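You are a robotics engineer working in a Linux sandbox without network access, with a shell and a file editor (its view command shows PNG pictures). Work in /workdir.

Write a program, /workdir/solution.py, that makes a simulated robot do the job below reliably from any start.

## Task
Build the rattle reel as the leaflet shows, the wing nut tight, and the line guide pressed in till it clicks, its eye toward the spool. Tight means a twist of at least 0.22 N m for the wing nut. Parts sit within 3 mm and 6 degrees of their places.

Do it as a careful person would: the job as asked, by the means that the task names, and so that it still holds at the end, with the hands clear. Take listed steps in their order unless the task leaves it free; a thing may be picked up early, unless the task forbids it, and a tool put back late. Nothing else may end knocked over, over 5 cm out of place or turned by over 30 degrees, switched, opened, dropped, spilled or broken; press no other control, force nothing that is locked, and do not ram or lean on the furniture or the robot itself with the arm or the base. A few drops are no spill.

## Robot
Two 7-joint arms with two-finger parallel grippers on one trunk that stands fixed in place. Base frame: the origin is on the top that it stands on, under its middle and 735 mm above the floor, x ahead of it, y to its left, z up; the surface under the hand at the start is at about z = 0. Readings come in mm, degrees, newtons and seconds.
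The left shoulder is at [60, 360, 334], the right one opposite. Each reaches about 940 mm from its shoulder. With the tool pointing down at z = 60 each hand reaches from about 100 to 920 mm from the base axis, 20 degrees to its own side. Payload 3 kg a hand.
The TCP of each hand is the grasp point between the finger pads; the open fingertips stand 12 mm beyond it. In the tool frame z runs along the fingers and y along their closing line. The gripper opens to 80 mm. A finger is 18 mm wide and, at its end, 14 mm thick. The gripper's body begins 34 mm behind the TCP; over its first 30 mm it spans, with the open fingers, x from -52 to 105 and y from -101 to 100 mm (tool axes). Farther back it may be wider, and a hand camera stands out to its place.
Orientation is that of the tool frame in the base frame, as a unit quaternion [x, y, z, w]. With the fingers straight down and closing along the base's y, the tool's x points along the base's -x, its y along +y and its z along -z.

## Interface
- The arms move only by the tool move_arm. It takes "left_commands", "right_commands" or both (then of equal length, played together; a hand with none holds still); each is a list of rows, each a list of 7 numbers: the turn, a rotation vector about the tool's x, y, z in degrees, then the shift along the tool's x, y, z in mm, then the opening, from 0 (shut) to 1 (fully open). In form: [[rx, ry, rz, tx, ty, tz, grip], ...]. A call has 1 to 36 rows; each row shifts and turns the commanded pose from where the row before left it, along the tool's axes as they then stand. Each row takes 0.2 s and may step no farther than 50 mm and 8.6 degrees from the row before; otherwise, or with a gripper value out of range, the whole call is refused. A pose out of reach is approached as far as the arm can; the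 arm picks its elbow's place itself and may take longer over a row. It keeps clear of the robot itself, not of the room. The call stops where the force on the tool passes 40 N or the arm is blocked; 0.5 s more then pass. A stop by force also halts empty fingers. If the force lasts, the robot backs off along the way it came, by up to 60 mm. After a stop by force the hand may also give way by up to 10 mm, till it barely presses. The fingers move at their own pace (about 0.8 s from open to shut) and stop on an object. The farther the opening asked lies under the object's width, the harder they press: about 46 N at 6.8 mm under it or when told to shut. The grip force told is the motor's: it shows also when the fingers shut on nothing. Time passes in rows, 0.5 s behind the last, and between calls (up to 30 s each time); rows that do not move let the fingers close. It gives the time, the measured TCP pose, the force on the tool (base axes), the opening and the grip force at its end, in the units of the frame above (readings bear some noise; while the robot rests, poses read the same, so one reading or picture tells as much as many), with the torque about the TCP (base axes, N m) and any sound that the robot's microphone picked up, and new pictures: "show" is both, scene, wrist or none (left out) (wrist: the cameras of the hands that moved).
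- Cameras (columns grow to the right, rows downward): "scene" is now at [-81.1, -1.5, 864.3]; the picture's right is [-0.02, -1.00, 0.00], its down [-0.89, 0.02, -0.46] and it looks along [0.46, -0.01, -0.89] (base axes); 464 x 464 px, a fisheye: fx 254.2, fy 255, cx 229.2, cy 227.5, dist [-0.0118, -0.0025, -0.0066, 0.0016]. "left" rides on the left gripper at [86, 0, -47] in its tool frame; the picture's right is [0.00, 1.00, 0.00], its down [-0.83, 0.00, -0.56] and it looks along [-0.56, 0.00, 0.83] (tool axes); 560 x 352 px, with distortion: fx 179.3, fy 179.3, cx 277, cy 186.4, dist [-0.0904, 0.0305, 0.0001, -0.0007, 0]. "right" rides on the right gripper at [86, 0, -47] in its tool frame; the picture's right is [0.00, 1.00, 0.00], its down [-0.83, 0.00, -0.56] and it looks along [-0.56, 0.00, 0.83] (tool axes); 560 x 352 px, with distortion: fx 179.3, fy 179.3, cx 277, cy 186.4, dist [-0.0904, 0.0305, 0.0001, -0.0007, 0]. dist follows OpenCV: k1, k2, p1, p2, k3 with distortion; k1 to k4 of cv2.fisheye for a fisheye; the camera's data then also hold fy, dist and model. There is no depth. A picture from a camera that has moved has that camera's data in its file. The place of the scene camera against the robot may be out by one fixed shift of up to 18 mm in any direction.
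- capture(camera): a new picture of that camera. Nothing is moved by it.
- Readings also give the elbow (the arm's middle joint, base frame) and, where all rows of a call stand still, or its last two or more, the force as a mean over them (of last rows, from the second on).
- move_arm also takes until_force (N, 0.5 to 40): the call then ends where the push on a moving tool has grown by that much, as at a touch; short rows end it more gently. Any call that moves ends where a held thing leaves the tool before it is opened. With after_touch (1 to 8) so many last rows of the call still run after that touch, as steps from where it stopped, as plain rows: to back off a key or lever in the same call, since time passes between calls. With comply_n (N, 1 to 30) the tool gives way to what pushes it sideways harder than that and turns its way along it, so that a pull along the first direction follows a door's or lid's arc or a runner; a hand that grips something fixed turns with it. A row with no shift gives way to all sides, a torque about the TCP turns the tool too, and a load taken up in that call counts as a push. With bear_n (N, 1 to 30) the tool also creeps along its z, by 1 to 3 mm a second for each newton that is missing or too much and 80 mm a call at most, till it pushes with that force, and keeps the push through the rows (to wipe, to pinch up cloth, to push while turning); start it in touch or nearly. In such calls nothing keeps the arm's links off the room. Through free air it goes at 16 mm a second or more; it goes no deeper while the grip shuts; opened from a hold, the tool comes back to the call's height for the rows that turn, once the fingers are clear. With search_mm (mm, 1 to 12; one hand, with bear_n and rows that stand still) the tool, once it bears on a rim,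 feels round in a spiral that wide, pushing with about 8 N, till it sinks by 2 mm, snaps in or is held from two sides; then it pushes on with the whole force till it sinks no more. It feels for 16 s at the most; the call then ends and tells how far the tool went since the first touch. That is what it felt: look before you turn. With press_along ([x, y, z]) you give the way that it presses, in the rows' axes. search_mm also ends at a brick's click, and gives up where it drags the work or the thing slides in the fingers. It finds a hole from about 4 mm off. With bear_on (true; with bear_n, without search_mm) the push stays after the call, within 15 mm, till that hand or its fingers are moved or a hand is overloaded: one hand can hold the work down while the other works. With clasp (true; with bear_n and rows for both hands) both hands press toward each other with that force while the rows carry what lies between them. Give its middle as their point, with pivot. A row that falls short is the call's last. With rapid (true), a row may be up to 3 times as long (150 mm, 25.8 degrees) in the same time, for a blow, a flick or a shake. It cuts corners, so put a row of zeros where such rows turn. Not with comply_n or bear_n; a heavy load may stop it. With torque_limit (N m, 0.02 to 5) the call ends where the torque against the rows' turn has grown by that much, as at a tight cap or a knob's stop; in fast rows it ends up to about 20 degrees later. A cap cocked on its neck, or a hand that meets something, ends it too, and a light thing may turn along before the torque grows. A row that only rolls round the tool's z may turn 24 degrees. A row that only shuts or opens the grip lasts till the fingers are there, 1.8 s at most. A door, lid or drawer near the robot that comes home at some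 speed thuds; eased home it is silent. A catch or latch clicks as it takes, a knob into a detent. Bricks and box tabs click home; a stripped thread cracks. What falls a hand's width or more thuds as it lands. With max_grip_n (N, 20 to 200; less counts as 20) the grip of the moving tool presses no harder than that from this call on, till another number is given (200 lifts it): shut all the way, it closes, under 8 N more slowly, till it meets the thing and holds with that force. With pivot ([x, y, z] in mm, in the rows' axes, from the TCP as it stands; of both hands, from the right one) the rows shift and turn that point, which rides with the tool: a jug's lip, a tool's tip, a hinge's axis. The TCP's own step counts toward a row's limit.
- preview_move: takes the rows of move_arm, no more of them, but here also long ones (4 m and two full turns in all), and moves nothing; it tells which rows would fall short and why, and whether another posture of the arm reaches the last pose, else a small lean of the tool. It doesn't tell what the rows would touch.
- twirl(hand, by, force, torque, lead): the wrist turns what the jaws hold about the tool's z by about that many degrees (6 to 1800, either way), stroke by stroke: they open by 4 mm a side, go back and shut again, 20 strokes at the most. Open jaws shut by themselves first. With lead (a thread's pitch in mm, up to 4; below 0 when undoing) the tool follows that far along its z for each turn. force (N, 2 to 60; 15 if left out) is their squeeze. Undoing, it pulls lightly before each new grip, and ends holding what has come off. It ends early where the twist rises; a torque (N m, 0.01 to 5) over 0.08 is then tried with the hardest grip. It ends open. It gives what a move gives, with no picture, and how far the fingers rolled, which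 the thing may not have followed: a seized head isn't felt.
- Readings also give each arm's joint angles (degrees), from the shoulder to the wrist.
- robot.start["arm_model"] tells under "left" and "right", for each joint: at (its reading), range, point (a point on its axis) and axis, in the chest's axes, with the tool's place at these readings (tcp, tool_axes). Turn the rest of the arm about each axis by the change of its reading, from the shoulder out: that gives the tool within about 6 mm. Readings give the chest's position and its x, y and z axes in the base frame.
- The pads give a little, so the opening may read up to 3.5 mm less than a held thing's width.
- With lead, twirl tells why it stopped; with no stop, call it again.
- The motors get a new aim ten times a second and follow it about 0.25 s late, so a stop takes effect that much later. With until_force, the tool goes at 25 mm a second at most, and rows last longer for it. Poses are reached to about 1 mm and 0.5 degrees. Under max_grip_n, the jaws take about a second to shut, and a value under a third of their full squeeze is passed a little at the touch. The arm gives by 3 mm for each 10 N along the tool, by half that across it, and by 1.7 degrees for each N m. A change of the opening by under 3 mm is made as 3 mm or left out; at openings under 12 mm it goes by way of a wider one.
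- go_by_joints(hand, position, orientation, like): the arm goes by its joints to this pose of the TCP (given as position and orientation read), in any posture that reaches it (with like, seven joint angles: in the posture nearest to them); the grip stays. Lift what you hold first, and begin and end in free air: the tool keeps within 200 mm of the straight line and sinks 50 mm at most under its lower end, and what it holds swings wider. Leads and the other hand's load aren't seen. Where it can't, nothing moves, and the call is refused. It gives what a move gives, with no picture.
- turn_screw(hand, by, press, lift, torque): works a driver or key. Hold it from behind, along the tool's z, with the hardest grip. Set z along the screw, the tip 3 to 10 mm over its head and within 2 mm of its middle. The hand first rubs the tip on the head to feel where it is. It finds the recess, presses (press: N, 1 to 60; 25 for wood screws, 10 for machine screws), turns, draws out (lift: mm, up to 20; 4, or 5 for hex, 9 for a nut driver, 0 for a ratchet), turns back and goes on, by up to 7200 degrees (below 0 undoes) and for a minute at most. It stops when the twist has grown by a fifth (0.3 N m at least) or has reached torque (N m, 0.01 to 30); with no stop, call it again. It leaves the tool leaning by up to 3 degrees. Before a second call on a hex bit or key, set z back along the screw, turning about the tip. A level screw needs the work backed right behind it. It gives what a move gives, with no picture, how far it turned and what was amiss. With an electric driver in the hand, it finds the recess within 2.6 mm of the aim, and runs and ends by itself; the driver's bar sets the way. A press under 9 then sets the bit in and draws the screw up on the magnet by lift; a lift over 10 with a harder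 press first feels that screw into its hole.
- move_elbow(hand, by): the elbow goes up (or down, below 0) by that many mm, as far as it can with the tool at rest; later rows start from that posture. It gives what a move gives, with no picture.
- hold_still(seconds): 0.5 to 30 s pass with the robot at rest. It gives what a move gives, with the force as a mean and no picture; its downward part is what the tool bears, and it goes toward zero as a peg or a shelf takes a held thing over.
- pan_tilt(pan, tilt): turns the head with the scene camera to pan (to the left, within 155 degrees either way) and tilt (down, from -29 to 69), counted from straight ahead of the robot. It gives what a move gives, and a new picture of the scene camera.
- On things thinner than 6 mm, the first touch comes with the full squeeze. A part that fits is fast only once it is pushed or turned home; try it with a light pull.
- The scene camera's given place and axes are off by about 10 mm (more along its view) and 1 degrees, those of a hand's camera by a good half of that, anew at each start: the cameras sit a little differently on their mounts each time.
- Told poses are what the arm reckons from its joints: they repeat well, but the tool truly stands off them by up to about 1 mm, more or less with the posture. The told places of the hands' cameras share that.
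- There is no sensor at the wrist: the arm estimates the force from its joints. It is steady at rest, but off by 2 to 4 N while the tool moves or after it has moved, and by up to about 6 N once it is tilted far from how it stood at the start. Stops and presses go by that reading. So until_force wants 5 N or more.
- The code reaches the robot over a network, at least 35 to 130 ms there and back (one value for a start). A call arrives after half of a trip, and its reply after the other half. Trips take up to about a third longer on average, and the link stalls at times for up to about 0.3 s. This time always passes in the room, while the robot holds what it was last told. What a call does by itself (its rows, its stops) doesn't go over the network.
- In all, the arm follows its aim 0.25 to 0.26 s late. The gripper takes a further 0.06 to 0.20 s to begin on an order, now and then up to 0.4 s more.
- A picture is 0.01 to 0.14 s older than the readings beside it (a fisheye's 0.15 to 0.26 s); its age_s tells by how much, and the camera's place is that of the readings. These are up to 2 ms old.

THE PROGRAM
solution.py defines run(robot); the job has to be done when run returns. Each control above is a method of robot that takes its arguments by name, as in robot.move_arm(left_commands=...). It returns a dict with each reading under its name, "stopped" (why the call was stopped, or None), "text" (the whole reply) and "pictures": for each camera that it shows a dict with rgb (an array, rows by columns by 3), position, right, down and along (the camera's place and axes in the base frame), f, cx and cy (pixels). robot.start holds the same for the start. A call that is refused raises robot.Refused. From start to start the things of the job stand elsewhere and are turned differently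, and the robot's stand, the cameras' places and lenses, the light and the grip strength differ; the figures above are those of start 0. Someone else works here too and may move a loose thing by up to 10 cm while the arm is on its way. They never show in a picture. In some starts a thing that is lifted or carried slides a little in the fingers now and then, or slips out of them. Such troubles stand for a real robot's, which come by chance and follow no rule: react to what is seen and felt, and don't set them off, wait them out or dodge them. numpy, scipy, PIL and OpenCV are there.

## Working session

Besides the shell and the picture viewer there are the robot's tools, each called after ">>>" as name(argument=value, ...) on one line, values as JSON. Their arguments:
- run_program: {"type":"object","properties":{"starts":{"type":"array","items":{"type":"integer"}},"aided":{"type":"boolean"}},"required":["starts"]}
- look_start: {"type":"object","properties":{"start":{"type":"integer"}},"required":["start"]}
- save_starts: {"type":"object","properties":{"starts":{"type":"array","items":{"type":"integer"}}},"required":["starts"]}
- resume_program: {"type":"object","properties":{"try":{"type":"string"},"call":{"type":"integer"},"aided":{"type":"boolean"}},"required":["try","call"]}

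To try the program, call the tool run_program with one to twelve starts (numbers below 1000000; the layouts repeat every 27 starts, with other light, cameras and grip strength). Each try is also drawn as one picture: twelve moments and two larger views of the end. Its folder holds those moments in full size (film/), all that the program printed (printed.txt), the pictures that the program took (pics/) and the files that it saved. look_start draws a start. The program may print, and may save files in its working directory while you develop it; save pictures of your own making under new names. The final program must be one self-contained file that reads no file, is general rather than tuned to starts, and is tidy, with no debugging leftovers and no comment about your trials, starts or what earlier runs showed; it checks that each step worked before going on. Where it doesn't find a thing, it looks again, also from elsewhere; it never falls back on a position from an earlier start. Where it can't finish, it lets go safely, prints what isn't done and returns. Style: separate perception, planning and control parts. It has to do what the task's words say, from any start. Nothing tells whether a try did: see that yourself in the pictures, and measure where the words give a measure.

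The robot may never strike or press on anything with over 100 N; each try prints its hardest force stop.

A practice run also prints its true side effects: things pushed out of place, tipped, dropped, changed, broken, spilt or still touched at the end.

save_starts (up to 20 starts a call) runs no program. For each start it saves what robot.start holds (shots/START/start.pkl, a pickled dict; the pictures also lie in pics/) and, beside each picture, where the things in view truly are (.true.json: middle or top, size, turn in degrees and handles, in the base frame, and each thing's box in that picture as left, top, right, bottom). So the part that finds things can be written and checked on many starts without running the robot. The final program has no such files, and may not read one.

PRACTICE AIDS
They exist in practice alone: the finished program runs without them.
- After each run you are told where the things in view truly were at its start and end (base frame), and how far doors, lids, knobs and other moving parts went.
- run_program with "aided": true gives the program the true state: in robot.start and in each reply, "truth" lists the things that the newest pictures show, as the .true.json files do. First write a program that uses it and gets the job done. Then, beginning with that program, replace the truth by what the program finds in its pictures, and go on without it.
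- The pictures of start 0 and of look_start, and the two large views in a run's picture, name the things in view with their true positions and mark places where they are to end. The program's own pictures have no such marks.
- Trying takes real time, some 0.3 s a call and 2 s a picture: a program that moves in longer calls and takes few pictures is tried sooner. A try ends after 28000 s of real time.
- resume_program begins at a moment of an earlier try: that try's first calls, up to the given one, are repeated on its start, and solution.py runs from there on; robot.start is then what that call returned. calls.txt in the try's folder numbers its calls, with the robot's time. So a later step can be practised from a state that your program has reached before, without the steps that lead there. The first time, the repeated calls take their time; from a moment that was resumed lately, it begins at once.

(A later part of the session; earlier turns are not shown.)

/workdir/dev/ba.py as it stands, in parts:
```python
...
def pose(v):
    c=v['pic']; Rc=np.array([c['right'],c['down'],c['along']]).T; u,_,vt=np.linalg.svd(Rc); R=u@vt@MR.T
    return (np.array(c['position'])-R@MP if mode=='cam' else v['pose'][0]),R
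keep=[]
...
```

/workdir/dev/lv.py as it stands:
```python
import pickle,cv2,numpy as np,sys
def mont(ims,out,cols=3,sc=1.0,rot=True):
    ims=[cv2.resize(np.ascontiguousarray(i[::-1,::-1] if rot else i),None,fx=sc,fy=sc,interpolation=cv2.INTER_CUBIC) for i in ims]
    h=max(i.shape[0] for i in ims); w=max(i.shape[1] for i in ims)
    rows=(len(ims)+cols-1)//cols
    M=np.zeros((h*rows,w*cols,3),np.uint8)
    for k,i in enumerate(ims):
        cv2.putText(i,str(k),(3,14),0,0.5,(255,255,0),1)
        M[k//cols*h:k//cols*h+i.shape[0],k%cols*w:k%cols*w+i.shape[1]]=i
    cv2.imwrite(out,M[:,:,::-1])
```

View /tmp/a.png

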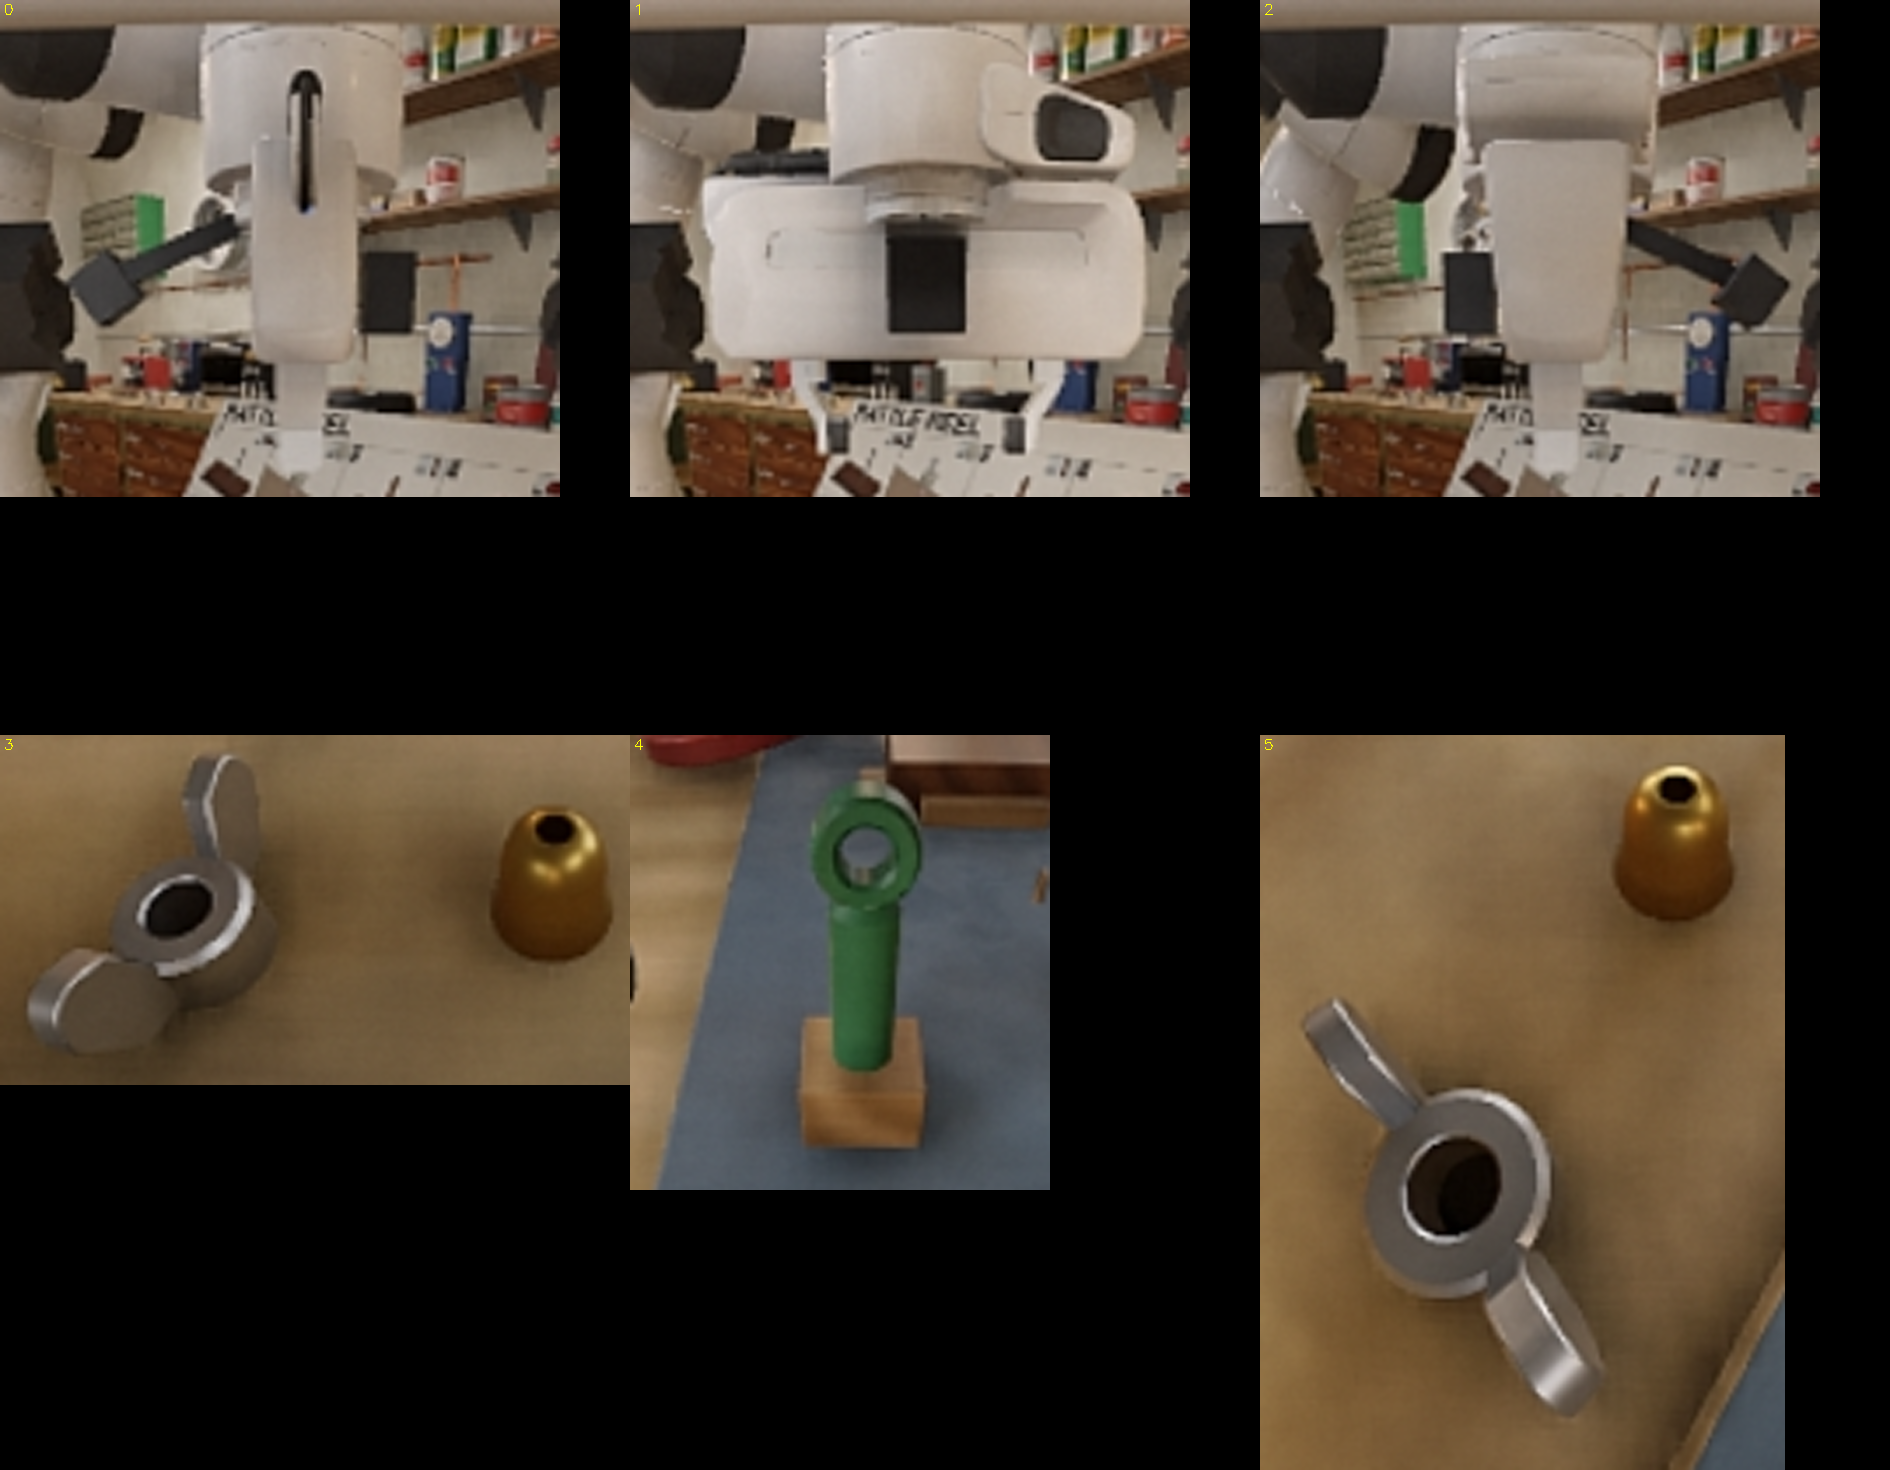

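```bash
mkdir -p /workdir/src; cd /workdir/src; cat > a_head.py <<'E'
"""Builds the rattle reel with two arms.

The file has five parts: the kit's shapes, perception, planning, control and the job itself.
Lengths are in mm, forces in N, angles in degrees; poses are in the robot's base frame.
"""
import itertools

import cv2
import numpy as np
from scipy.spatial.transform import Rotation

# ======================================================================================
# Geometry
# ======================================================================================

EX, EY, EZ = np.eye(3)
HANDS = ("left", "right")


def unit(v):
    v = np.asarray(v, float)
    return v / np.maximum(np.linalg.norm(v, axis=-1, keepdims=True), 1e-12)


def turn(axis, degrees):
    return Rotation.from_rotvec(unit(axis) * np.radians(degrees)).as_matrix()


def turn_between(a, b):
    """The least rotation that takes direction a to direction b."""
    axis = np.cross(a, b)
    if np.linalg.norm(axis) < 1e-9:
        axis = np.cross(a, EX if abs(a[0]) < 0.9 else EY)
    return turn(axis, angle_between(a, b))


def angle_between(a, b):
    return float(np.degrees(np.arccos(np.clip(unit(a) @ unit(b), -1, 1))))


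def heading_of(v):
    return float(np.degrees(np.arctan2(v[1], v[0])))


def toward(heading):
    return np.array([np.cos(np.radians(heading)), np.sin(np.radians(heading)), 0.0])


def wrap(angle, period=360.0):
    return (angle + period / 2) % period - period / 2


class Pose:
    """A rigid placement. pose(points) maps points out of it, a @ b chains two."""

    def __init__(self, p=(0, 0, 0), R=None):
        self.p = np.array(p, float)
        self.R = np.eye(3) if R is None else np.array(R, float)

    def __call__(self, points):
        return np.asarray(points, float) @ self.R.T + self.p

    def __matmul__(self, other):
        return Pose(self(other.p), self.R @ other.R)

    def local(self, points):
        return (np.asarray(points, float) - self.p) @ self.R

    def inverse(self):
        return Pose(-self.p @ self.R, self.R.T)

    def shifted(self, step):
        return Pose(self.p + step, self.R)

    def turned(self, R, about=None):
        about = self.p if about is None else about
        return Pose(about + R @ (self.p - about), R @ self.R)

    @property
    def axis(self):
        return self.R[:, 2]

    @property
    def yaw(self):
        return heading_of(self.R[:, 0])

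    @property
    def tilt(self):
        return angle_between(self.axis, EZ)


def upright(p, yaw=0.0):
    return Pose(p, turn(EZ, yaw))


def tool_down(heading, lean=0.0):
    """Tool axes with the camera looking along the heading; a lean swings the fingers that way."""
    return turn(EZ, heading) @ np.diag([-1.0, 1.0, -1.0]) @ turn(EY, -lean)


class Shape:
    """Edges that a thing shows and the solids that it fills, in its own frame."""

    def __init__(self):
        self.rings, self.walls, self.lines = [], [], []
        self.cylinders, self.boxes = [], []

    def ring(self, r, z, at=(0, 0), dark=False, frame=None):
        self.rings.append(((frame or Pose()) @ Pose([*at, z]), r, dark))
        return self

    def wall(self, r0, z0, r1, z1, at=(0, 0)):
        self.walls.append((np.array([*at, 0.0]), r0, z0, r1, z1))
        return self

    def line(self, *corners):
        corners = np.array(corners, float)
        self.lines += zip(corners[:-1], corners[1:])
        return self

    def solid_cylinder(self, r, z0, z1, at=(0, 0), frame=None):
        self.cylinders.append(((frame or Pose()) @ Pose([*at, (z0 + z1) / 2]), r, (z1 - z0) / 2))
        return self

    def solid_box(self, low, high, frame=None):
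        low, high = np.minimum(low, high), np.maximum(low, high)
        self.boxes.append(((frame or Pose()) @ Pose((low + high) / 2), (high - low) / 2))
        return self

    def cylinder(self, r, z0, z1, at=(0, 0), foot=True):
        if foot:
            self.ring(r, z0, at)
        return self.ring(r, z1, at).wall(r, z0, r, z1, at).solid_cylinder(r, z0, z1, at)

    def block(self, low, high):
        (x0, y0, _), (x1, y1, z) = low, high
        return self.line((x0, y0, z), (x1, y0, z), (x1, y1, z), (x0, y1, z), (x0, y0, z)).solid_box(low, high)

    def edges(self, eye):
        """Points on the edges seen from the eye, their tangents, and 1 where the inside is dark."""
        points, tangents, dark = [], [], []
        for frame, r, is_dark in self.rings:
            a = np.linspace(0, 2 * np.pi, int(np.clip(5 * r, 16, 120)), endpoint=False)
            points.append(frame(r * np.c_[np.cos(a), np.sin(a), 0 * a]))
            tangents.append(np.c_[-np.sin(a), np.cos(a), 0 * a] @ frame.R.T)
            dark.append(np.full(len(a), float(is_dark)))
        segments = list(self.lines)
        for centre, r0, z0, r1, z1 in self.walls:
            gap = eye - centre
            r_at_eye = r0 + (r1 - r0) * (gap[2] - z0) / (z1 - z0)
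            spread = np.degrees(np.arccos(np.clip(r_at_eye / max(np.hypot(*gap[:2]), 1e-6), -1, 1)))
            for side in (-1, 1):
                out = toward(heading_of(gap) + side * spread)
                segments.append((centre + r0 * out + z0 * EZ, centre + r1 * out + z1 * EZ))
        for k, (a, b) in enumerate(segments):
            length = np.linalg.norm(b - a)
            count = int(np.clip(length / (1.2 if k >= len(self.lines) or length < 30 else 3.0), 3, 70))
            points.append(a + np.outer((np.arange(count) + 1) / (count + 1), b - a))
            tangents.append(np.tile(unit(b - a), (count, 1)))
            dark.append(np.zeros(count))
        return np.vstack(points), np.vstack(tangents), np.concatenate(dark)

    def hides(self, eye, points, grow=0.0):
        """Which of the points lie behind or inside this shape's solids."""
        hidden = np.zeros(len(points), bool)
        for frame, half in self.boxes:
            start = frame.local(eye)
            way = frame.local(points) - start + 1e-9
            t0, t1 = (-half - grow - start) / way, (half + grow - start) / way
            hidden |= np.maximum(np.minimum(t0, t1).max(1), 0) < np.minimum(np.maximum(t0, t1).min(1), 1)
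        for frame, r, half in self.cylinders:
            start = frame.local(eye)
            way = frame.local(points) - start + 1e-9
            a, b = (way[:, :2] ** 2).sum(1), way[:, :2] @ start[:2]
            root = np.sqrt(np.maximum(b * b - a * (start[:2] @ start[:2] - (r + grow) ** 2), 0))
            t0, t1 = (-half - grow - start[2]) / way[:, 2], (half + grow - start[2]) / way[:, 2]
            enter = np.maximum.reduce([(-b - root) / a, np.minimum(t0, t1), 0 * a])
            leave = np.minimum.reduce([(-b + root) / a, np.maximum(t0, t1), 0 * a + 1])
            hidden |= enter < leave
        return hidden

    def distance(self, points):
        """Signed distance of the points from this shape's solids."""
        best = np.full(len(points), np.inf)
        gaps = [np.abs(frame.local(points)) - half for frame, half in self.boxes]
        for frame, r, half in self.cylinders:
            q = frame.local(points)
            gaps.append(np.c_[np.hypot(q[:, 0], q[:, 1]) - r, np.abs(q[:, 2]) - half])
        for gap in gaps:
            best = np.minimum(best, np.linalg.norm(np.maximum(gap, 0), axis=1) + np.minimum(gap.max(1), 0))
        return best


class Body:
    """A shape at a pose."""

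    def __init__(self, shape, pose, name=""):
        self.shape, self.pose, self.name = shape, pose, name

    def at(self, pose):
        return Body(self.shape, pose, self.name)

    def hides(self, eye, points, grow=0.0):
        return self.shape.hides(self.pose.local(eye), self.pose.local(points), grow)

    def distance(self, points):
        return self.shape.distance(self.pose.local(points))
E
cat > c_vision.py <<'E'


# ======================================================================================
# Perception: cameras and edge fitting
# ======================================================================================

class Mount:
    """How a camera truly sits on its mount, against its told place (in the camera's axes)."""

    def __init__(self):
        self.error = Pose()


class View:
    """One picture with the place that it was taken from."""

    def __init__(self, picture, mount, tool=None, opening=80.0):
        self.rgb = np.ascontiguousarray(picture["rgb"][:, :, :3])
        self.image = cv2.GaussianBlur(self.rgb.astype(np.float32), (0, 0), 0.6)
        self.focal = np.array([picture["f"], picture.get("fy", picture["f"])], float)
        self.centre = np.array([picture["cx"], picture["cy"]], float)
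        self.dist = np.r_[picture.get("dist", []), np.zeros(5)][:5]
        self.fisheye = picture.get("model") == "fisheye"
        axes = np.array([picture["right"], picture["down"], picture["along"]], float).T
        self.told = Pose(picture["position"], Rotation.from_matrix(axes).as_matrix())
        self.mount, self.tool, self.opening = mount, None, opening
        if tool is not None:
            self.tool = Pose(tool.p, self.told.R @ CAMERA_IN_TOOL.R.T)
            self.told = self.tool @ CAMERA_IN_TOOL
        self.drift = np.zeros(3)

    @property
    def pose(self):
        return (self.told @ self.mount.error).shifted(self.drift)

    @property
    def eye(self):
        return self.pose.p

    def gripper(self):
        return [] if self.tool is None else [Body(gripper_shape(self.opening), self.tool.shifted(self.drift))]

    def project(self, points):
        """Pixels of the points, and which of them fall inside the picture."""
        q = self.pose.local(points)
        k = self.dist
        if self.fisheye:
            side = np.maximum(np.hypot(q[:, 0], q[:, 1]), 1e-9)
            a = np.arctan2(side, q[:, 2])
            scale = a * (1 + k[0] * a ** 2 + k[1] * a ** 4 + k[2] * a ** 6 + k[3] * a ** 8) / side
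            flat, ahead = q[:, :2] * scale[:, None], a < 1.05
        else:
            x, y = (q[:, :2] / np.maximum(q[:, 2:], 1e-3)).T
            r2 = x * x + y * y
            scale = 1 + k[0] * r2 + k[1] * r2 ** 2 + k[4] * r2 ** 3
            flat = np.c_[x * scale + 2 * k[2] * x * y + k[3] * (r2 + 2 * x * x),
                         y * scale + k[2] * (r2 + 2 * y * y) + 2 * k[3] * x * y]
            ahead = (q[:, 2] > 5) & (r2 < 3.5)
        pixels = np.clip(flat * self.focal + self.centre, -1e4, 1e4)
        size = np.array(self.rgb.shape[1::-1])
        return pixels, ahead & (pixels > 4).all(1) & (pixels < size - 5).all(1)

    def rays(self, pixels):
        K = np.array([[self.focal[0], 0, self.centre[0]], [0, self.focal[1], self.centre[1]], [0, 0, 1]])
        pixels = np.asarray(pixels, float).reshape(-1, 1, 2)
        if self.fisheye:
            flat = cv2.fisheye.undistortPoints(pixels, K, self.dist[:4])
        else:
            flat = cv2.undistortPointsIter(pixels, K, self.dist, None, None, (3, 40, 1e-8))
        return unit(np.c_[flat[:, 0], np.ones(len(flat))]) @ self.pose.R.T

    def on_level(self, pixels, z):
        rays = self.rays(pixels)
        return self.eye + rays * ((z - self.eye[2]) / np.minimum(rays[:, 2], -1e-3))[:, None]

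    def colours(self, pixels, image=None):
        """The picture's colours at an array of pixels of any shape."""
        image = self.image if image is None else image
        flat = np.asarray(pixels, np.float32).reshape(-1, 2)
        padded = np.resize(flat, (-(-len(flat) // 1000) * 1000, 2)).reshape(-1, 1000, 2)
        values = cv2.remap(image, padded, None, cv2.INTER_CUBIC, borderMode=cv2.BORDER_REPLICATE)
        return values.reshape(len(padded) * 1000, -1)[:len(flat)].reshape(*np.shape(pixels)[:-1], -1)

    def sees(self, points, others=(), grow=0.5):
        seen = self.project(points)[1]
        for other in [*others, *self.gripper()]:
            seen &= ~other.hides(self.eye, points, grow)
        return seen


def visible_edges(view, body, others=(), on_gripper=False):
    """Points of the body's edges in view, with their pixels, normals in the picture and darkness."""
    points, tangents, dark = body.shape.edges(body.pose.local(view.eye))
    points, tangents = body.pose(points), tangents @ body.pose.R.T
    lifted = points + 1.2 * unit(view.eye - points)
    seen = ~body.hides(view.eye, lifted, -0.3)
    seen &= view.project(points)[1] if on_gripper else view.sees(lifted, [b for b in others if b is not body], 0.8)
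    points, tangents, dark = points[seen], tangents[seen], dark[seen]
    pixels = view.project(points)[0]
    along = unit(view.project(points + 0.1 * tangents)[0] - pixels)
    return points, pixels, np.c_[-along[:, 1], along[:, 0]], dark


def edge_strength(view, pixels, normals, dark, reach):
    """Contrast across each edge point at offsets along its normal: (offsets, strengths)."""
    offsets = np.arange(-reach - 1.0, reach + 1.01, 0.5)
    along = np.c_[normals[:, 1], -normals[:, 0]]
    across = pixels[:, None] + offsets[:, None] * normals[:, None]
    profile = sum(view.colours(across + side * along[:, None]) for side in (-0.8, 0.0, 0.8)) / 3
    slope = profile[:, 2:] - profile[:, :-2]
    strength = np.linalg.norm(slope, axis=2)
    return offsets[1:-1], np.where(dark[:, None] * slope.sum(2) < 0, 0.0, strength)


def match_edges(view, pixels, normals, dark, reach):
    """For each edge point: how far off along its normal the picture's edge lies, and a weight."""
    offsets, strength = edge_strength(view, pixels, normals, dark, reach)
    before, here, after = strength[:, :-2], strength[:, 1:-1], strength[:, 2:]
    nearness = np.exp(-0.5 * (offsets[1:-1] / (0.6 * reach)) ** 2)
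    merit = np.where((here > before) & (here >= after), np.sqrt(here) * nearness, 0.0)
    rows, best = np.arange(len(pixels)), merit.argmax(1)
    a, b, c = before[rows, best], here[rows, best], after[rows, best]
    offset = offsets[1:-1][best] + 0.25 * (a - c) / np.minimum(a - 2 * b + c, -1e-6)
    found = merit[rows, best] > 0
    return np.where(found, offset, 0.0), found * np.clip((b - 3.0) / 12.0, 0, 1)


def fit(views, free, others=(), reaches=(4, 3, 2, 1.5, 1.5), mount=None, drift=0.0):
    """Moves bodies till their edges lie on those of the pictures; gives the share that matched.

    free lists (body, sigmas) or (body, sigmas, frame): how far the body may shift along (mm) and
    turn about (degrees) the frame's axes. With mount, those are the same for the cameras' mounts,
    which the fingers then help to fix; drift is how far each view may stand off its told place.
    """
    mounts = list({id(v.mount): v.mount for v in views}.values()) if mount is not None else []
    to_radians = np.array([1, 1, 1, *[np.pi / 180] * 3])
    sigmas = np.concatenate([np.array(f[1]) * to_radians for f in free] +
                            [np.array(mount) * to_radians for _ in mounts] + [np.full(3 * len(views), drift)])
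    frames = [f[2] if len(f) > 2 else Pose(f[0].pose.p) for f in free]
    bodies = [f[0] for f in free]
    first_view = 6 * (len(free) + len(mounts))
    total = np.zeros(len(sigmas))
    share = 0.0
    for reach in reaches:
        rows, misses, weights = [], [], []
        for v, view in enumerate(views):
            items = list(enumerate(bodies))
            if mounts and view.tool is not None:
                items.append((None, Body(finger_marks(view.opening), view.tool.shifted(view.drift))))
            for b, body in items:
                points, pixels, normals, dark = visible_edges(view, body, [*bodies, *others], b is None)
                if not len(points):
                    continue
                miss, weight = match_edges(view, pixels, normals, dark, reach)
                g = np.stack([((view.project(points + 0.05 * e)[0] - pixels) * normals).sum(1) / 0.05
                              for e in np.eye(3)], 1)
                J = np.zeros((len(points), len(sigmas)))
                if b is not None:
                    J[:, 6 * b:6 * b + 6] = np.c_[g @ frames[b].R, np.cross(points - frames[b].p, g) @ frames[b].R]
                    J[:, first_view + 3 * v:first_view + 3 * v + 3] = -g
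                if mounts:
                    m, cam = 6 * (len(free) + mounts.index(view.mount)), view.pose
                    J[:, m:m + 6] = -np.c_[g @ cam.R, np.cross(points - cam.p, g) @ cam.R]
                rows.append(J * sigmas)
                misses.append(miss)
                weights.append(weight)
        if not rows:
            return 0.0
        J, miss, weight = np.vstack(rows), np.concatenate(misses), np.concatenate(weights)
        step = np.zeros(len(sigmas))
        for scale in (0.7 * reach, 0.5 * reach, 0.35 * reach, 0.3 * reach):
            w = weight / (1 + ((miss - J @ step) / scale) ** 2) ** 2 / 0.7 ** 2
            step = np.linalg.solve(J.T @ (J * w[:, None]) + np.eye(len(step)), J.T @ (w * miss) - total)
        share = float(np.mean(weight * (np.abs(miss - J @ step) < 0.7)))
        total += step
        step = step * sigmas
        for b, body in enumerate(bodies):
            shift, spin = frames[b].R @ step[6 * b:6 * b + 3], frames[b].R @ step[6 * b + 3:6 * b + 6]
            body.pose = body.pose.turned(Rotation.from_rotvec(spin).as_matrix(), frames[b].p).shifted(shift)
            frames[b] = frames[b].shifted(shift)
        for k, m in enumerate(mounts):
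            d = step[6 * (len(free) + k):][:6]
            m.error = m.error @ Pose(d[:3], Rotation.from_rotvec(d[3:]).as_matrix())
        for v, view in enumerate(views):
            view.drift = view.drift + step[first_view + 3 * v:][:3]
    return share
E
cat > b_kit.py <<'E'
CAMERA_IN_TOOL = Pose([85.7, 0.0, -47.6], turn(EY, -34.2) @ turn(EZ, 90))
def gripper_shape(opening):
    shape = Shape().solid_box((-22, -103, -95), (22, 103, -33.5))
    for side in (-1, 1):
        y = side * opening / 2
        shape.solid_box((-9, y, -8), (9, y + side * 15, 12))
        shape.solid_box((-10.5, y + side * 4, -36), (10.5, y + side * 27, -8))
    return shape
def finger_marks(opening): return Shape().line((0,0,500),(0,0,501))
E
cd ../dev; cat > tools.py <<'E'
import pickle,sys,glob,os
from lv import mont
exec(''.join(open(f).read() for f in sorted(glob.glob('/workdir/src/*.py'))))
np.set_printoptions(precision=2,suppress=True,linewidth=160)
def overlay(view,bodies,others=(),sc=4,pad=12,box=None,grip=False,draw=True):
    E=[visible_edges(view,b,[*bodies,*others],grip)[1] for b in bodies]; A=np.vstack(E)
    if box is None:
        if not len(A): return np.zeros((20,20,3),np.uint8)
        lo=np.maximum(A.min(0)-pad,0).astype(int); hi=np.minimum(A.max(0)+pad,view.rgb.shape[1::-1]).astype(int)
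    else: lo,hi=np.array(box[:2]),np.array(box[2:])
    if sc>20: sc=sc/max(hi-lo)
    im=cv2.resize(view.rgb[lo[1]:hi[1],lo[0]:hi[0]],None,fx=sc,fy=sc,interpolation=cv2.INTER_CUBIC)
    if draw:
      for e,col in zip(E,itertools.cycle([(0,255,0),(0,255,255),(255,0,255)])):
        for q in (e-lo+0.5)*sc-0.5: cv2.circle(im,(int(q[0]*16),int(q[1]*16)),10,col,-1,cv2.LINE_AA,4)
    return im
def old_views():
    M={h:Mount() for h in HANDS}
    for h,d in [('left',[2.69,-2.22,-3.37]),('right',[3.66,2.7,-1])]:
        M[h].error=Pose(np.array(d)@CAMERA_IN_TOOL.R,Rotation.from_rotvec([-.5,.28,-.28],degrees=True).as_matrix())
    out=[]
    for f in ['005','006']:
        out.append([View(v['pic'],M[v['h']],Pose(*v['pose']),v['w']) for v in pickle.load(open(f'/workdir/runs/{f}_start0/views.pkl','rb'))])
    return M,out[0],out[1]
def measure(views,make,dims,pose,sig,reaches=(5,4,3,2,2,1.5,1.5),others=(),dsig=2.0,drift=0.3,fixed=()):
    """joint fit of dimensions and pose"""
    keys=[k for k in dims if k not in fixed]; dims=dict(dims); body=Body(make(**dims),pose); n=len(keys)
    S=np.r_[np.full(n,dsig),np.array(sig)*[1,1,1,.01745,.01745,.01745],np.full(3*len(views),drift)]; tot=np.zeros(len(S))
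    for reach in reaches:
        JJ=[];MM=[];WW=[]
        for v,view in enumerate(views):
            eye=body.pose.local(view.eye); P0=body.pose(body.shape.edges(eye)[0])
            pts,px,nr,dk=visible_edges(view,body,others)
            if not len(pts): continue
            idx=np.array([np.abs(P0-p).sum(1).argmin() for p in pts])
            m,w=match_edges(view,px,nr,dk,reach)
            g=np.stack([((view.project(pts+0.05*e)[0]-px)*nr).sum(1)/0.05 for e in np.eye(3)],1)
            J=np.zeros((len(pts),len(S)))
            for i,k in enumerate(keys):
                for h in (1e-5,-1e-5):
                    P1=body.pose(make(**{**dims,k:dims[k]+h}).edges(eye)[0])
                    if len(P1)==len(P0): J[:,i]=((P1-P0)[idx]*g).sum(1)/h; break
            J[:,n:n+6]=np.c_[g,np.cross(pts-body.pose.p,g)]; J[:,n+6+3*v:n+9+3*v]=-g
            JJ.append(J*S);MM.append(m);WW.append(w)
        J,m,w0=np.vstack(JJ),np.concatenate(MM),np.concatenate(WW); st=np.zeros(len(S))
        for sc in (.7*reach,.5*reach,.35*reach,.3*reach):
            w=w0/(1+((m-J@st)/sc)**2)**2/.49; H=J.T@(J*w[:,None])+np.eye(len(S)); st=np.linalg.solve(H,J.T@(w*m)-tot)
        tot+=st; d=st*S
        for i,k in enumerate(keys): dims[k]+=d[i]
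        body=Body(make(**dims),body.pose.turned(Rotation.from_rotvec(d[n+3:n+6]).as_matrix()).shifted(d[n:n+3]))
        for v,view in enumerate(views): view.drift=view.drift+d[n+6+3*v:n+9+3*v]
    sd=np.sqrt(np.diag(np.linalg.inv(H)))*S
    print(' '.join('%s=%.2f(%.2f)'%(k,dims[k],sd[i]) for i,k in enumerate(keys)),'| p',body.pose.p,'yaw %.2f tilt %.2f'%(body.pose.yaw,body.pose.tilt),'share %.2f'%np.mean(w0*(np.abs(m-J@st)<.7)))
    return body
E
cat > m1.py <<'E'
from tools import *
M,A,B=old_views()
print(CAMERA_IN_TOOL.R)
def cream(R=52,t=12,rh=13,h=24,bore=7,pc=40,hole=5.5):
    s=Shape().cylinder(R,0,t,foot=False).cylinder(rh,t,h).ring(bore,h,dark=True)
    for k in range(6): s.ring(hole,t,pc*toward(60*k)[:2],dark=True)
    return s
D=lambda f:dict(zip(f.__code__.co_varnames,map(float,f.__defaults__)))
V=[B[0],B[1],B[2],A[10],A[11],A[5]]
b=measure(V,cream,D(cream),upright([238,26,12],-45),[3,3,3,0,0,3],fixed=['t'])
print([v.drift for v in V])
ims=[overlay(v,[b],sc=550) for v in V[:2]]
def red(R=52,t=12,rh=11,h=44,bore=7,pc=40,hole=5.5,pp=24,pr=1.5,ph=40):
    s=Shape().cylinder(R,0,t,foot=False).cylinder(rh,t,h).ring(bore,h,dark=True)
    for k in range(6): s.ring(hole,t,pc*toward(60*k)[:2],dark=True)
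    for k in range(3): s.cylinder(pr,t,ph,pp*toward(30+120*k)[:2],foot=False)
    return s
V=[B[5],B[6],B[7],B[11],B[14],A[0],A[9]]
best=[]
for yaw in range(0,120,10):
    R=turn_between(EZ,unit([-.125,-.125,1]))@turn(EZ,yaw); b=Body(red(),Pose(np.array([176,-250,31])-R[:,2]*22,R))
    best.append((fit(V,[(b,[3,3,3,3,3,5])],reaches=(6,5,4,3,2,1.5)),yaw,b))
best.sort(key=lambda x:-x[0]); print([x[:2] for x in best])
b=measure(V,red,D(red),best[0][2].pose,[3,3,3,2,2,3],fixed=['t'])
ims+=[overlay(v,[b],sc=550) for v in [V[0],V[1],V[3],V[4]]]
mont(ims,'/tmp/a.png',3,rot=True)
E
python3 m1.py
```

```text
[[ 0.   -0.83 -0.56]
 [ 1.    0.    0.  ]
 [ 0.   -0.56  0.83]]
R=52.01(0.08) rh=12.98(0.03) h=24.18(0.09) bore=6.49(0.04) pc=38.35(0.06) hole=5.02(0.02) | p [237.39  25.03  11.37] yaw -44.94 tilt 0.00 share 0.81
[array([-0.82,  0.04, -0.07]), array([-0.49, -0.12, -0.21]), array([ 0.12, -0.33, -0.11]), array([0.47, 0.23, 0.29]), array([ 0.62,  0.2 , -0.11]), array([ 0.11, -0.02,  0.21])]
[(0.46762216091156006, 80), (0.46649956703186035, 90), (0.46176305413246155, 100), (0.4157075881958008, 70), (0.3981536030769348, 30), (0.3980175852775574, 20), (0.3873814046382904, 40), (0.3403875231742859, 110), (0.3368299901485443, 0), (0.3364947438240051, 60), (0.3338296413421631, 50), (0.32352086901664734, 10)]
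R=51.76(0.08) rh=10.84(0.03) h=45.20(0.09) bore=6.35(0.04) pc=37.85(0.07) hole=5.13(0.03) pp=23.79(0.05) pr=-0.00(0.03) ph=40.70(0.09) | p [ 178.71 -247.75    8.09] yaw 88.14 tilt 9.81 share 0.76
```

View /tmp/a.png

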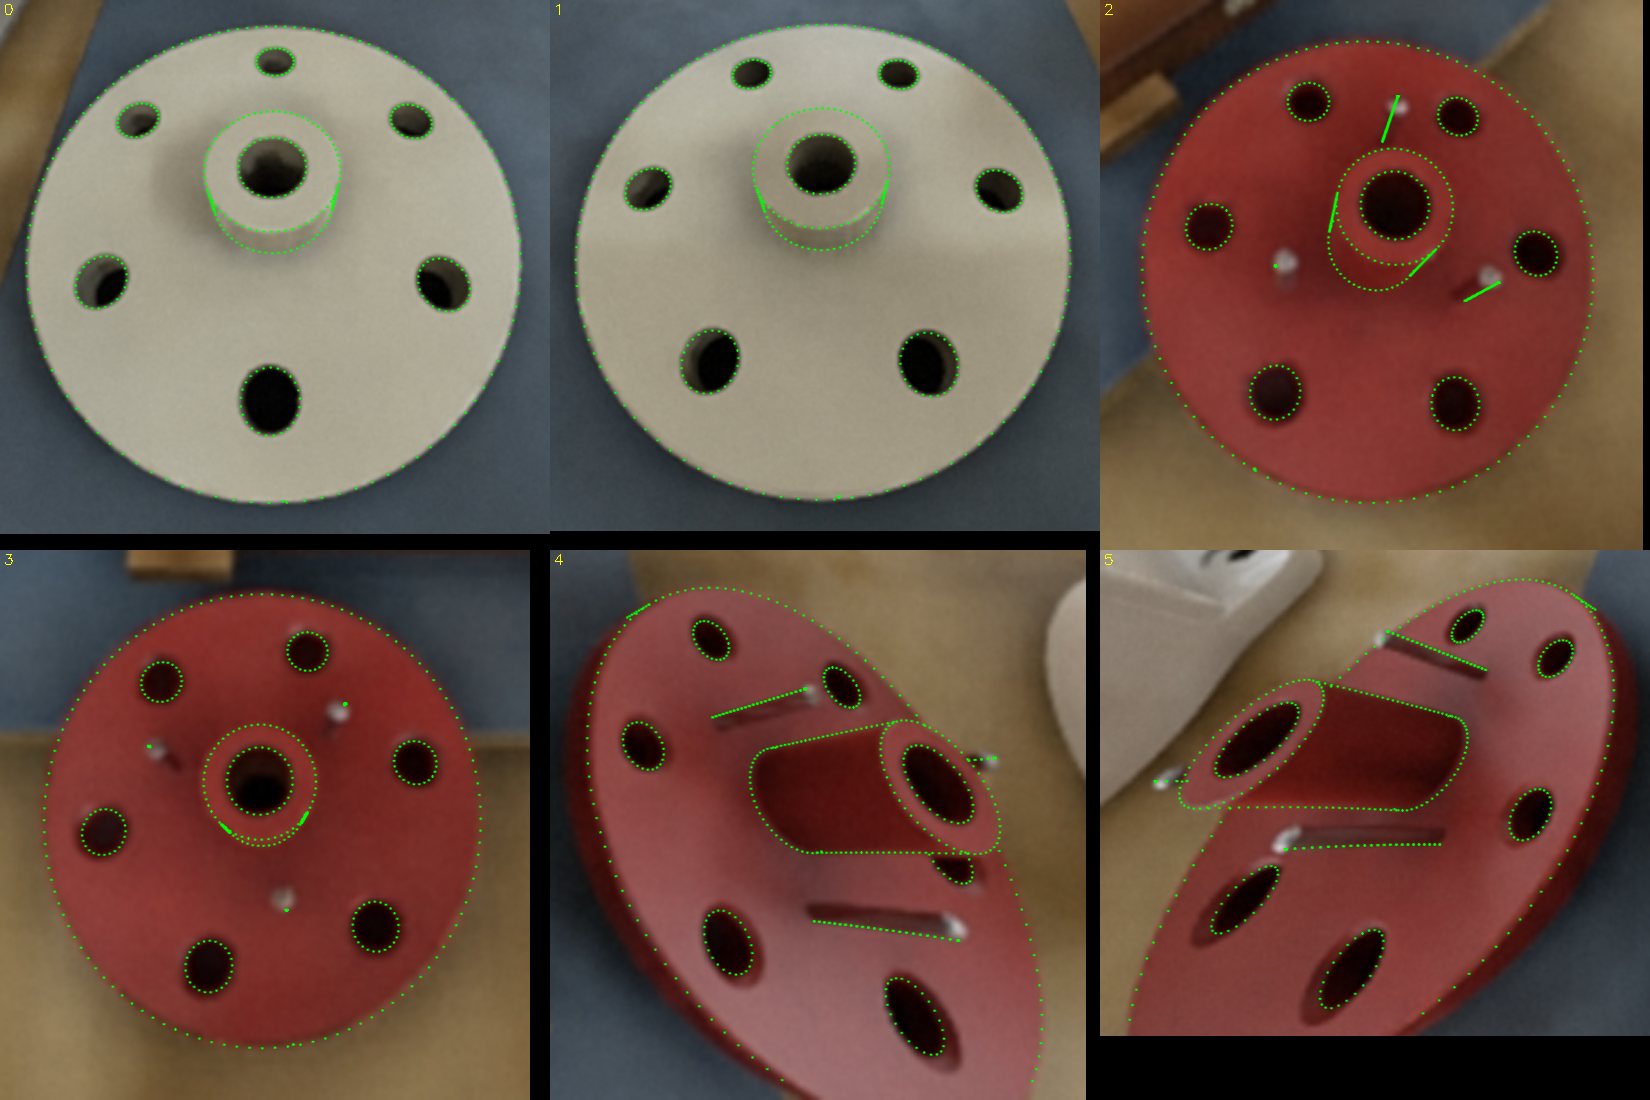

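```bash
cd /workdir/dev; cat > m2.py <<'E'
from tools import *
M,A,B=old_views()
D=lambda f:dict(zip(f.__code__.co_varnames,map(float,f.__defaults__)))
ims=[]
def go(V,f,pose,sig,show,**k):
    for v in V: v.drift=np.zeros(3)
    print(f.__name__,end=' '); b=measure(V,f,D(f),pose,sig,**k)
    for v in show: ims.append(overlay(V[v],[b],sc=400))
    return b
def spacer(R=12,h=12,hole=4.3): return Shape().cylinder(R,0,h).ring(hole,h,dark=True)
go([B[3],B[4],A[11],A[10]],spacer,upright([93,-107,12]),[3,3,1,0,0,0],[0])
def bush(R=6.4,h=69,hole=4.5): return Shape().cylinder(R,0,h).ring(hole,h,dark=True)
go([B[12],B[13],B[10],B[11],A[3],A[5],A[6]],bush,upright([377,-111,12]),[3,3,0.1,0,0,0],[0,1])
def washer(R=12.7,h=3,hole=4.5): return Shape().cylinder(R,0,h).ring(hole,h)
go([B[12],B[13],B[10],A[3],A[5],A[6],B[22]],washer,upright([419,-153,20]),[3,3,1,0,0,0],[1],fixed=['h'])
def rung(R=4.9,h=52): return Shape().ring(R,h).wall(R,12,R,h).solid_cylinder(R,0,h)
go([B[22],B[23],B[20],B[25],A[18],A[19]],rung,upright([522,-320,16]),[3,3,0.1,0,0,0],[0])
def bracket(L=87,Wd=35,top=18,ax=35,r=4,h=116,gx=-62,gr=4.5):
    return Shape().block((-L,-Wd,0),(L,Wd,top)).cylinder(r,top,h,(ax,0)).ring(gr,top,(gx,0),dark=True)
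b=go([B[11],B[10],B[14],A[3],A[4],A[5],A[6],A[9],A[0],A[1]],bracket,upright([288,-199,12],-45),[3,3,0.1,0,0,1],[0,2,5],reaches=(8,7,6,5,4,3,2,2,1.5),dsig=4)
def bell(r0=8.5,r1=6.8,z1=6,r2=5.8,z2=14,r3=3.6,h=18,hole=2.3):
    return Shape().ring(r0,0.5).wall(r0,.5,r1,z1).wall(r1,z1,r2,z2).wall(r2,z2,r3,h).ring(hole,h,dark=True).solid_cylinder(r0,0,.6).solid_cylinder(r1,0,z1).solid_cylinder(r2,0,z2)
go([B[15],B[16],B[25],B[24],B[19],B[20]],bell,upright([469,-466,0]),[3,3,0.5,0,0,0],[0],fixed=['z1','z2'])
def nut(r0=9,r1=8,h=11,hole=4.2):
    return Shape().ring(r0,0).ring(r1,h).wall(r0,0,r1,h).ring(hole,h,dark=True).solid_cylinder(r1,0,h)
go([B[15],B[16],B[25],B[19],B[20]],nut,upright([497,-428,0],123),[3,3,0.5,0,0,0],[0,1])
def guide(r=6.3,z0=6,z1=43,zc=52,ro=9,ri=5,t=4):
    s=Shape().ring(r,z0).wall(r,z0,r,z1).solid_cylinder(r,z0,z1)
    f=Pose([0,0,zc],turn(EY,90))
    for x in (-t,t): s.ring(ro,x,frame=f).ring(ri,x,frame=f)
    return s.solid_cylinder(ro,-t,t,frame=f)
go([B[24],B[25],B[20],B[21],A[18],A[19]],guide,upright([430,-411,18],-45),[3,3,0.1,0,0,1],[0,1],dsig=3)
def board(L=280,Wd=130): return Shape().block((-L,-Wd,0),(L,Wd,12))
go([A[9],A[10],A[11],A[16],A[17],A[18],A[19],A[4],A[5],A[6]],board,upright([320,-168,0],-45),[3,3,1,0,0,1],[1,3],dsig=10,reaches=(12,10,8,6,4,3,2,1.5))
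mont(ims,'/tmp/a.png',4,rot=True)
E
python3 m2.py
```

```text
spacer R=11.97(0.06) h=11.42(0.24) hole=4.09(0.08) | p [  92.59 -107.26   13.06] yaw 0.00 tilt 0.00 share 0.82
bush R=6.04(0.02) h=67.89(0.16) hole=4.22(0.05) | p [ 377.07 -111.13   12.01] yaw 0.00 tilt 0.00 share 0.83
washer R=12.92(0.04) hole=4.42(0.12) | p [ 419.39 -153.73   18.96] yaw 0.00 tilt 0.00 share 0.74
rung R=4.91(0.03) h=49.53(0.28) | p [ 521.48 -319.91   15.99] yaw 0.00 tilt 0.00 share 0.82
bracket L=82.13(0.13) Wd=37.43(0.07) top=18.65(0.30) ax=30.06(0.15) r=3.56(0.04) h=112.33(0.29) gx=-57.26(0.14) gr=3.86(0.07) | p [ 287.97 -199.36   12.  ] yaw -44.92 tilt 0.00 share 0.52
bell r0=8.58(0.04) r1=7.12(0.10) r2=6.48(0.11) r3=3.43(0.28) h=17.57(0.16) hole=2.27(0.05) | p [ 468.79 -465.78   -1.38] yaw 0.00 tilt 0.00 share 0.89
nut r0=9.10(0.07) r1=7.83(0.04) h=10.02(0.23) hole=4.18(0.05) | p [ 496.85 -427.72   -0.57] yaw 123.00 tilt 0.00 share 0.61
guide r=6.27(0.04) z0=7.76(0.31) z1=43.00(3.00) zc=49.97(0.24) ro=8.89(0.06) ri=4.25(0.08) t=3.16(0.04) | p [ 429.9  -411.48   18.  ] yaw -45.17 tilt 0.00 share 0.78
board L=279.60(0.16) Wd=139.32(0.13) | p [ 319.9  -167.88   -1.5 ] yaw -44.86 tilt 0.00 share 0.82
```

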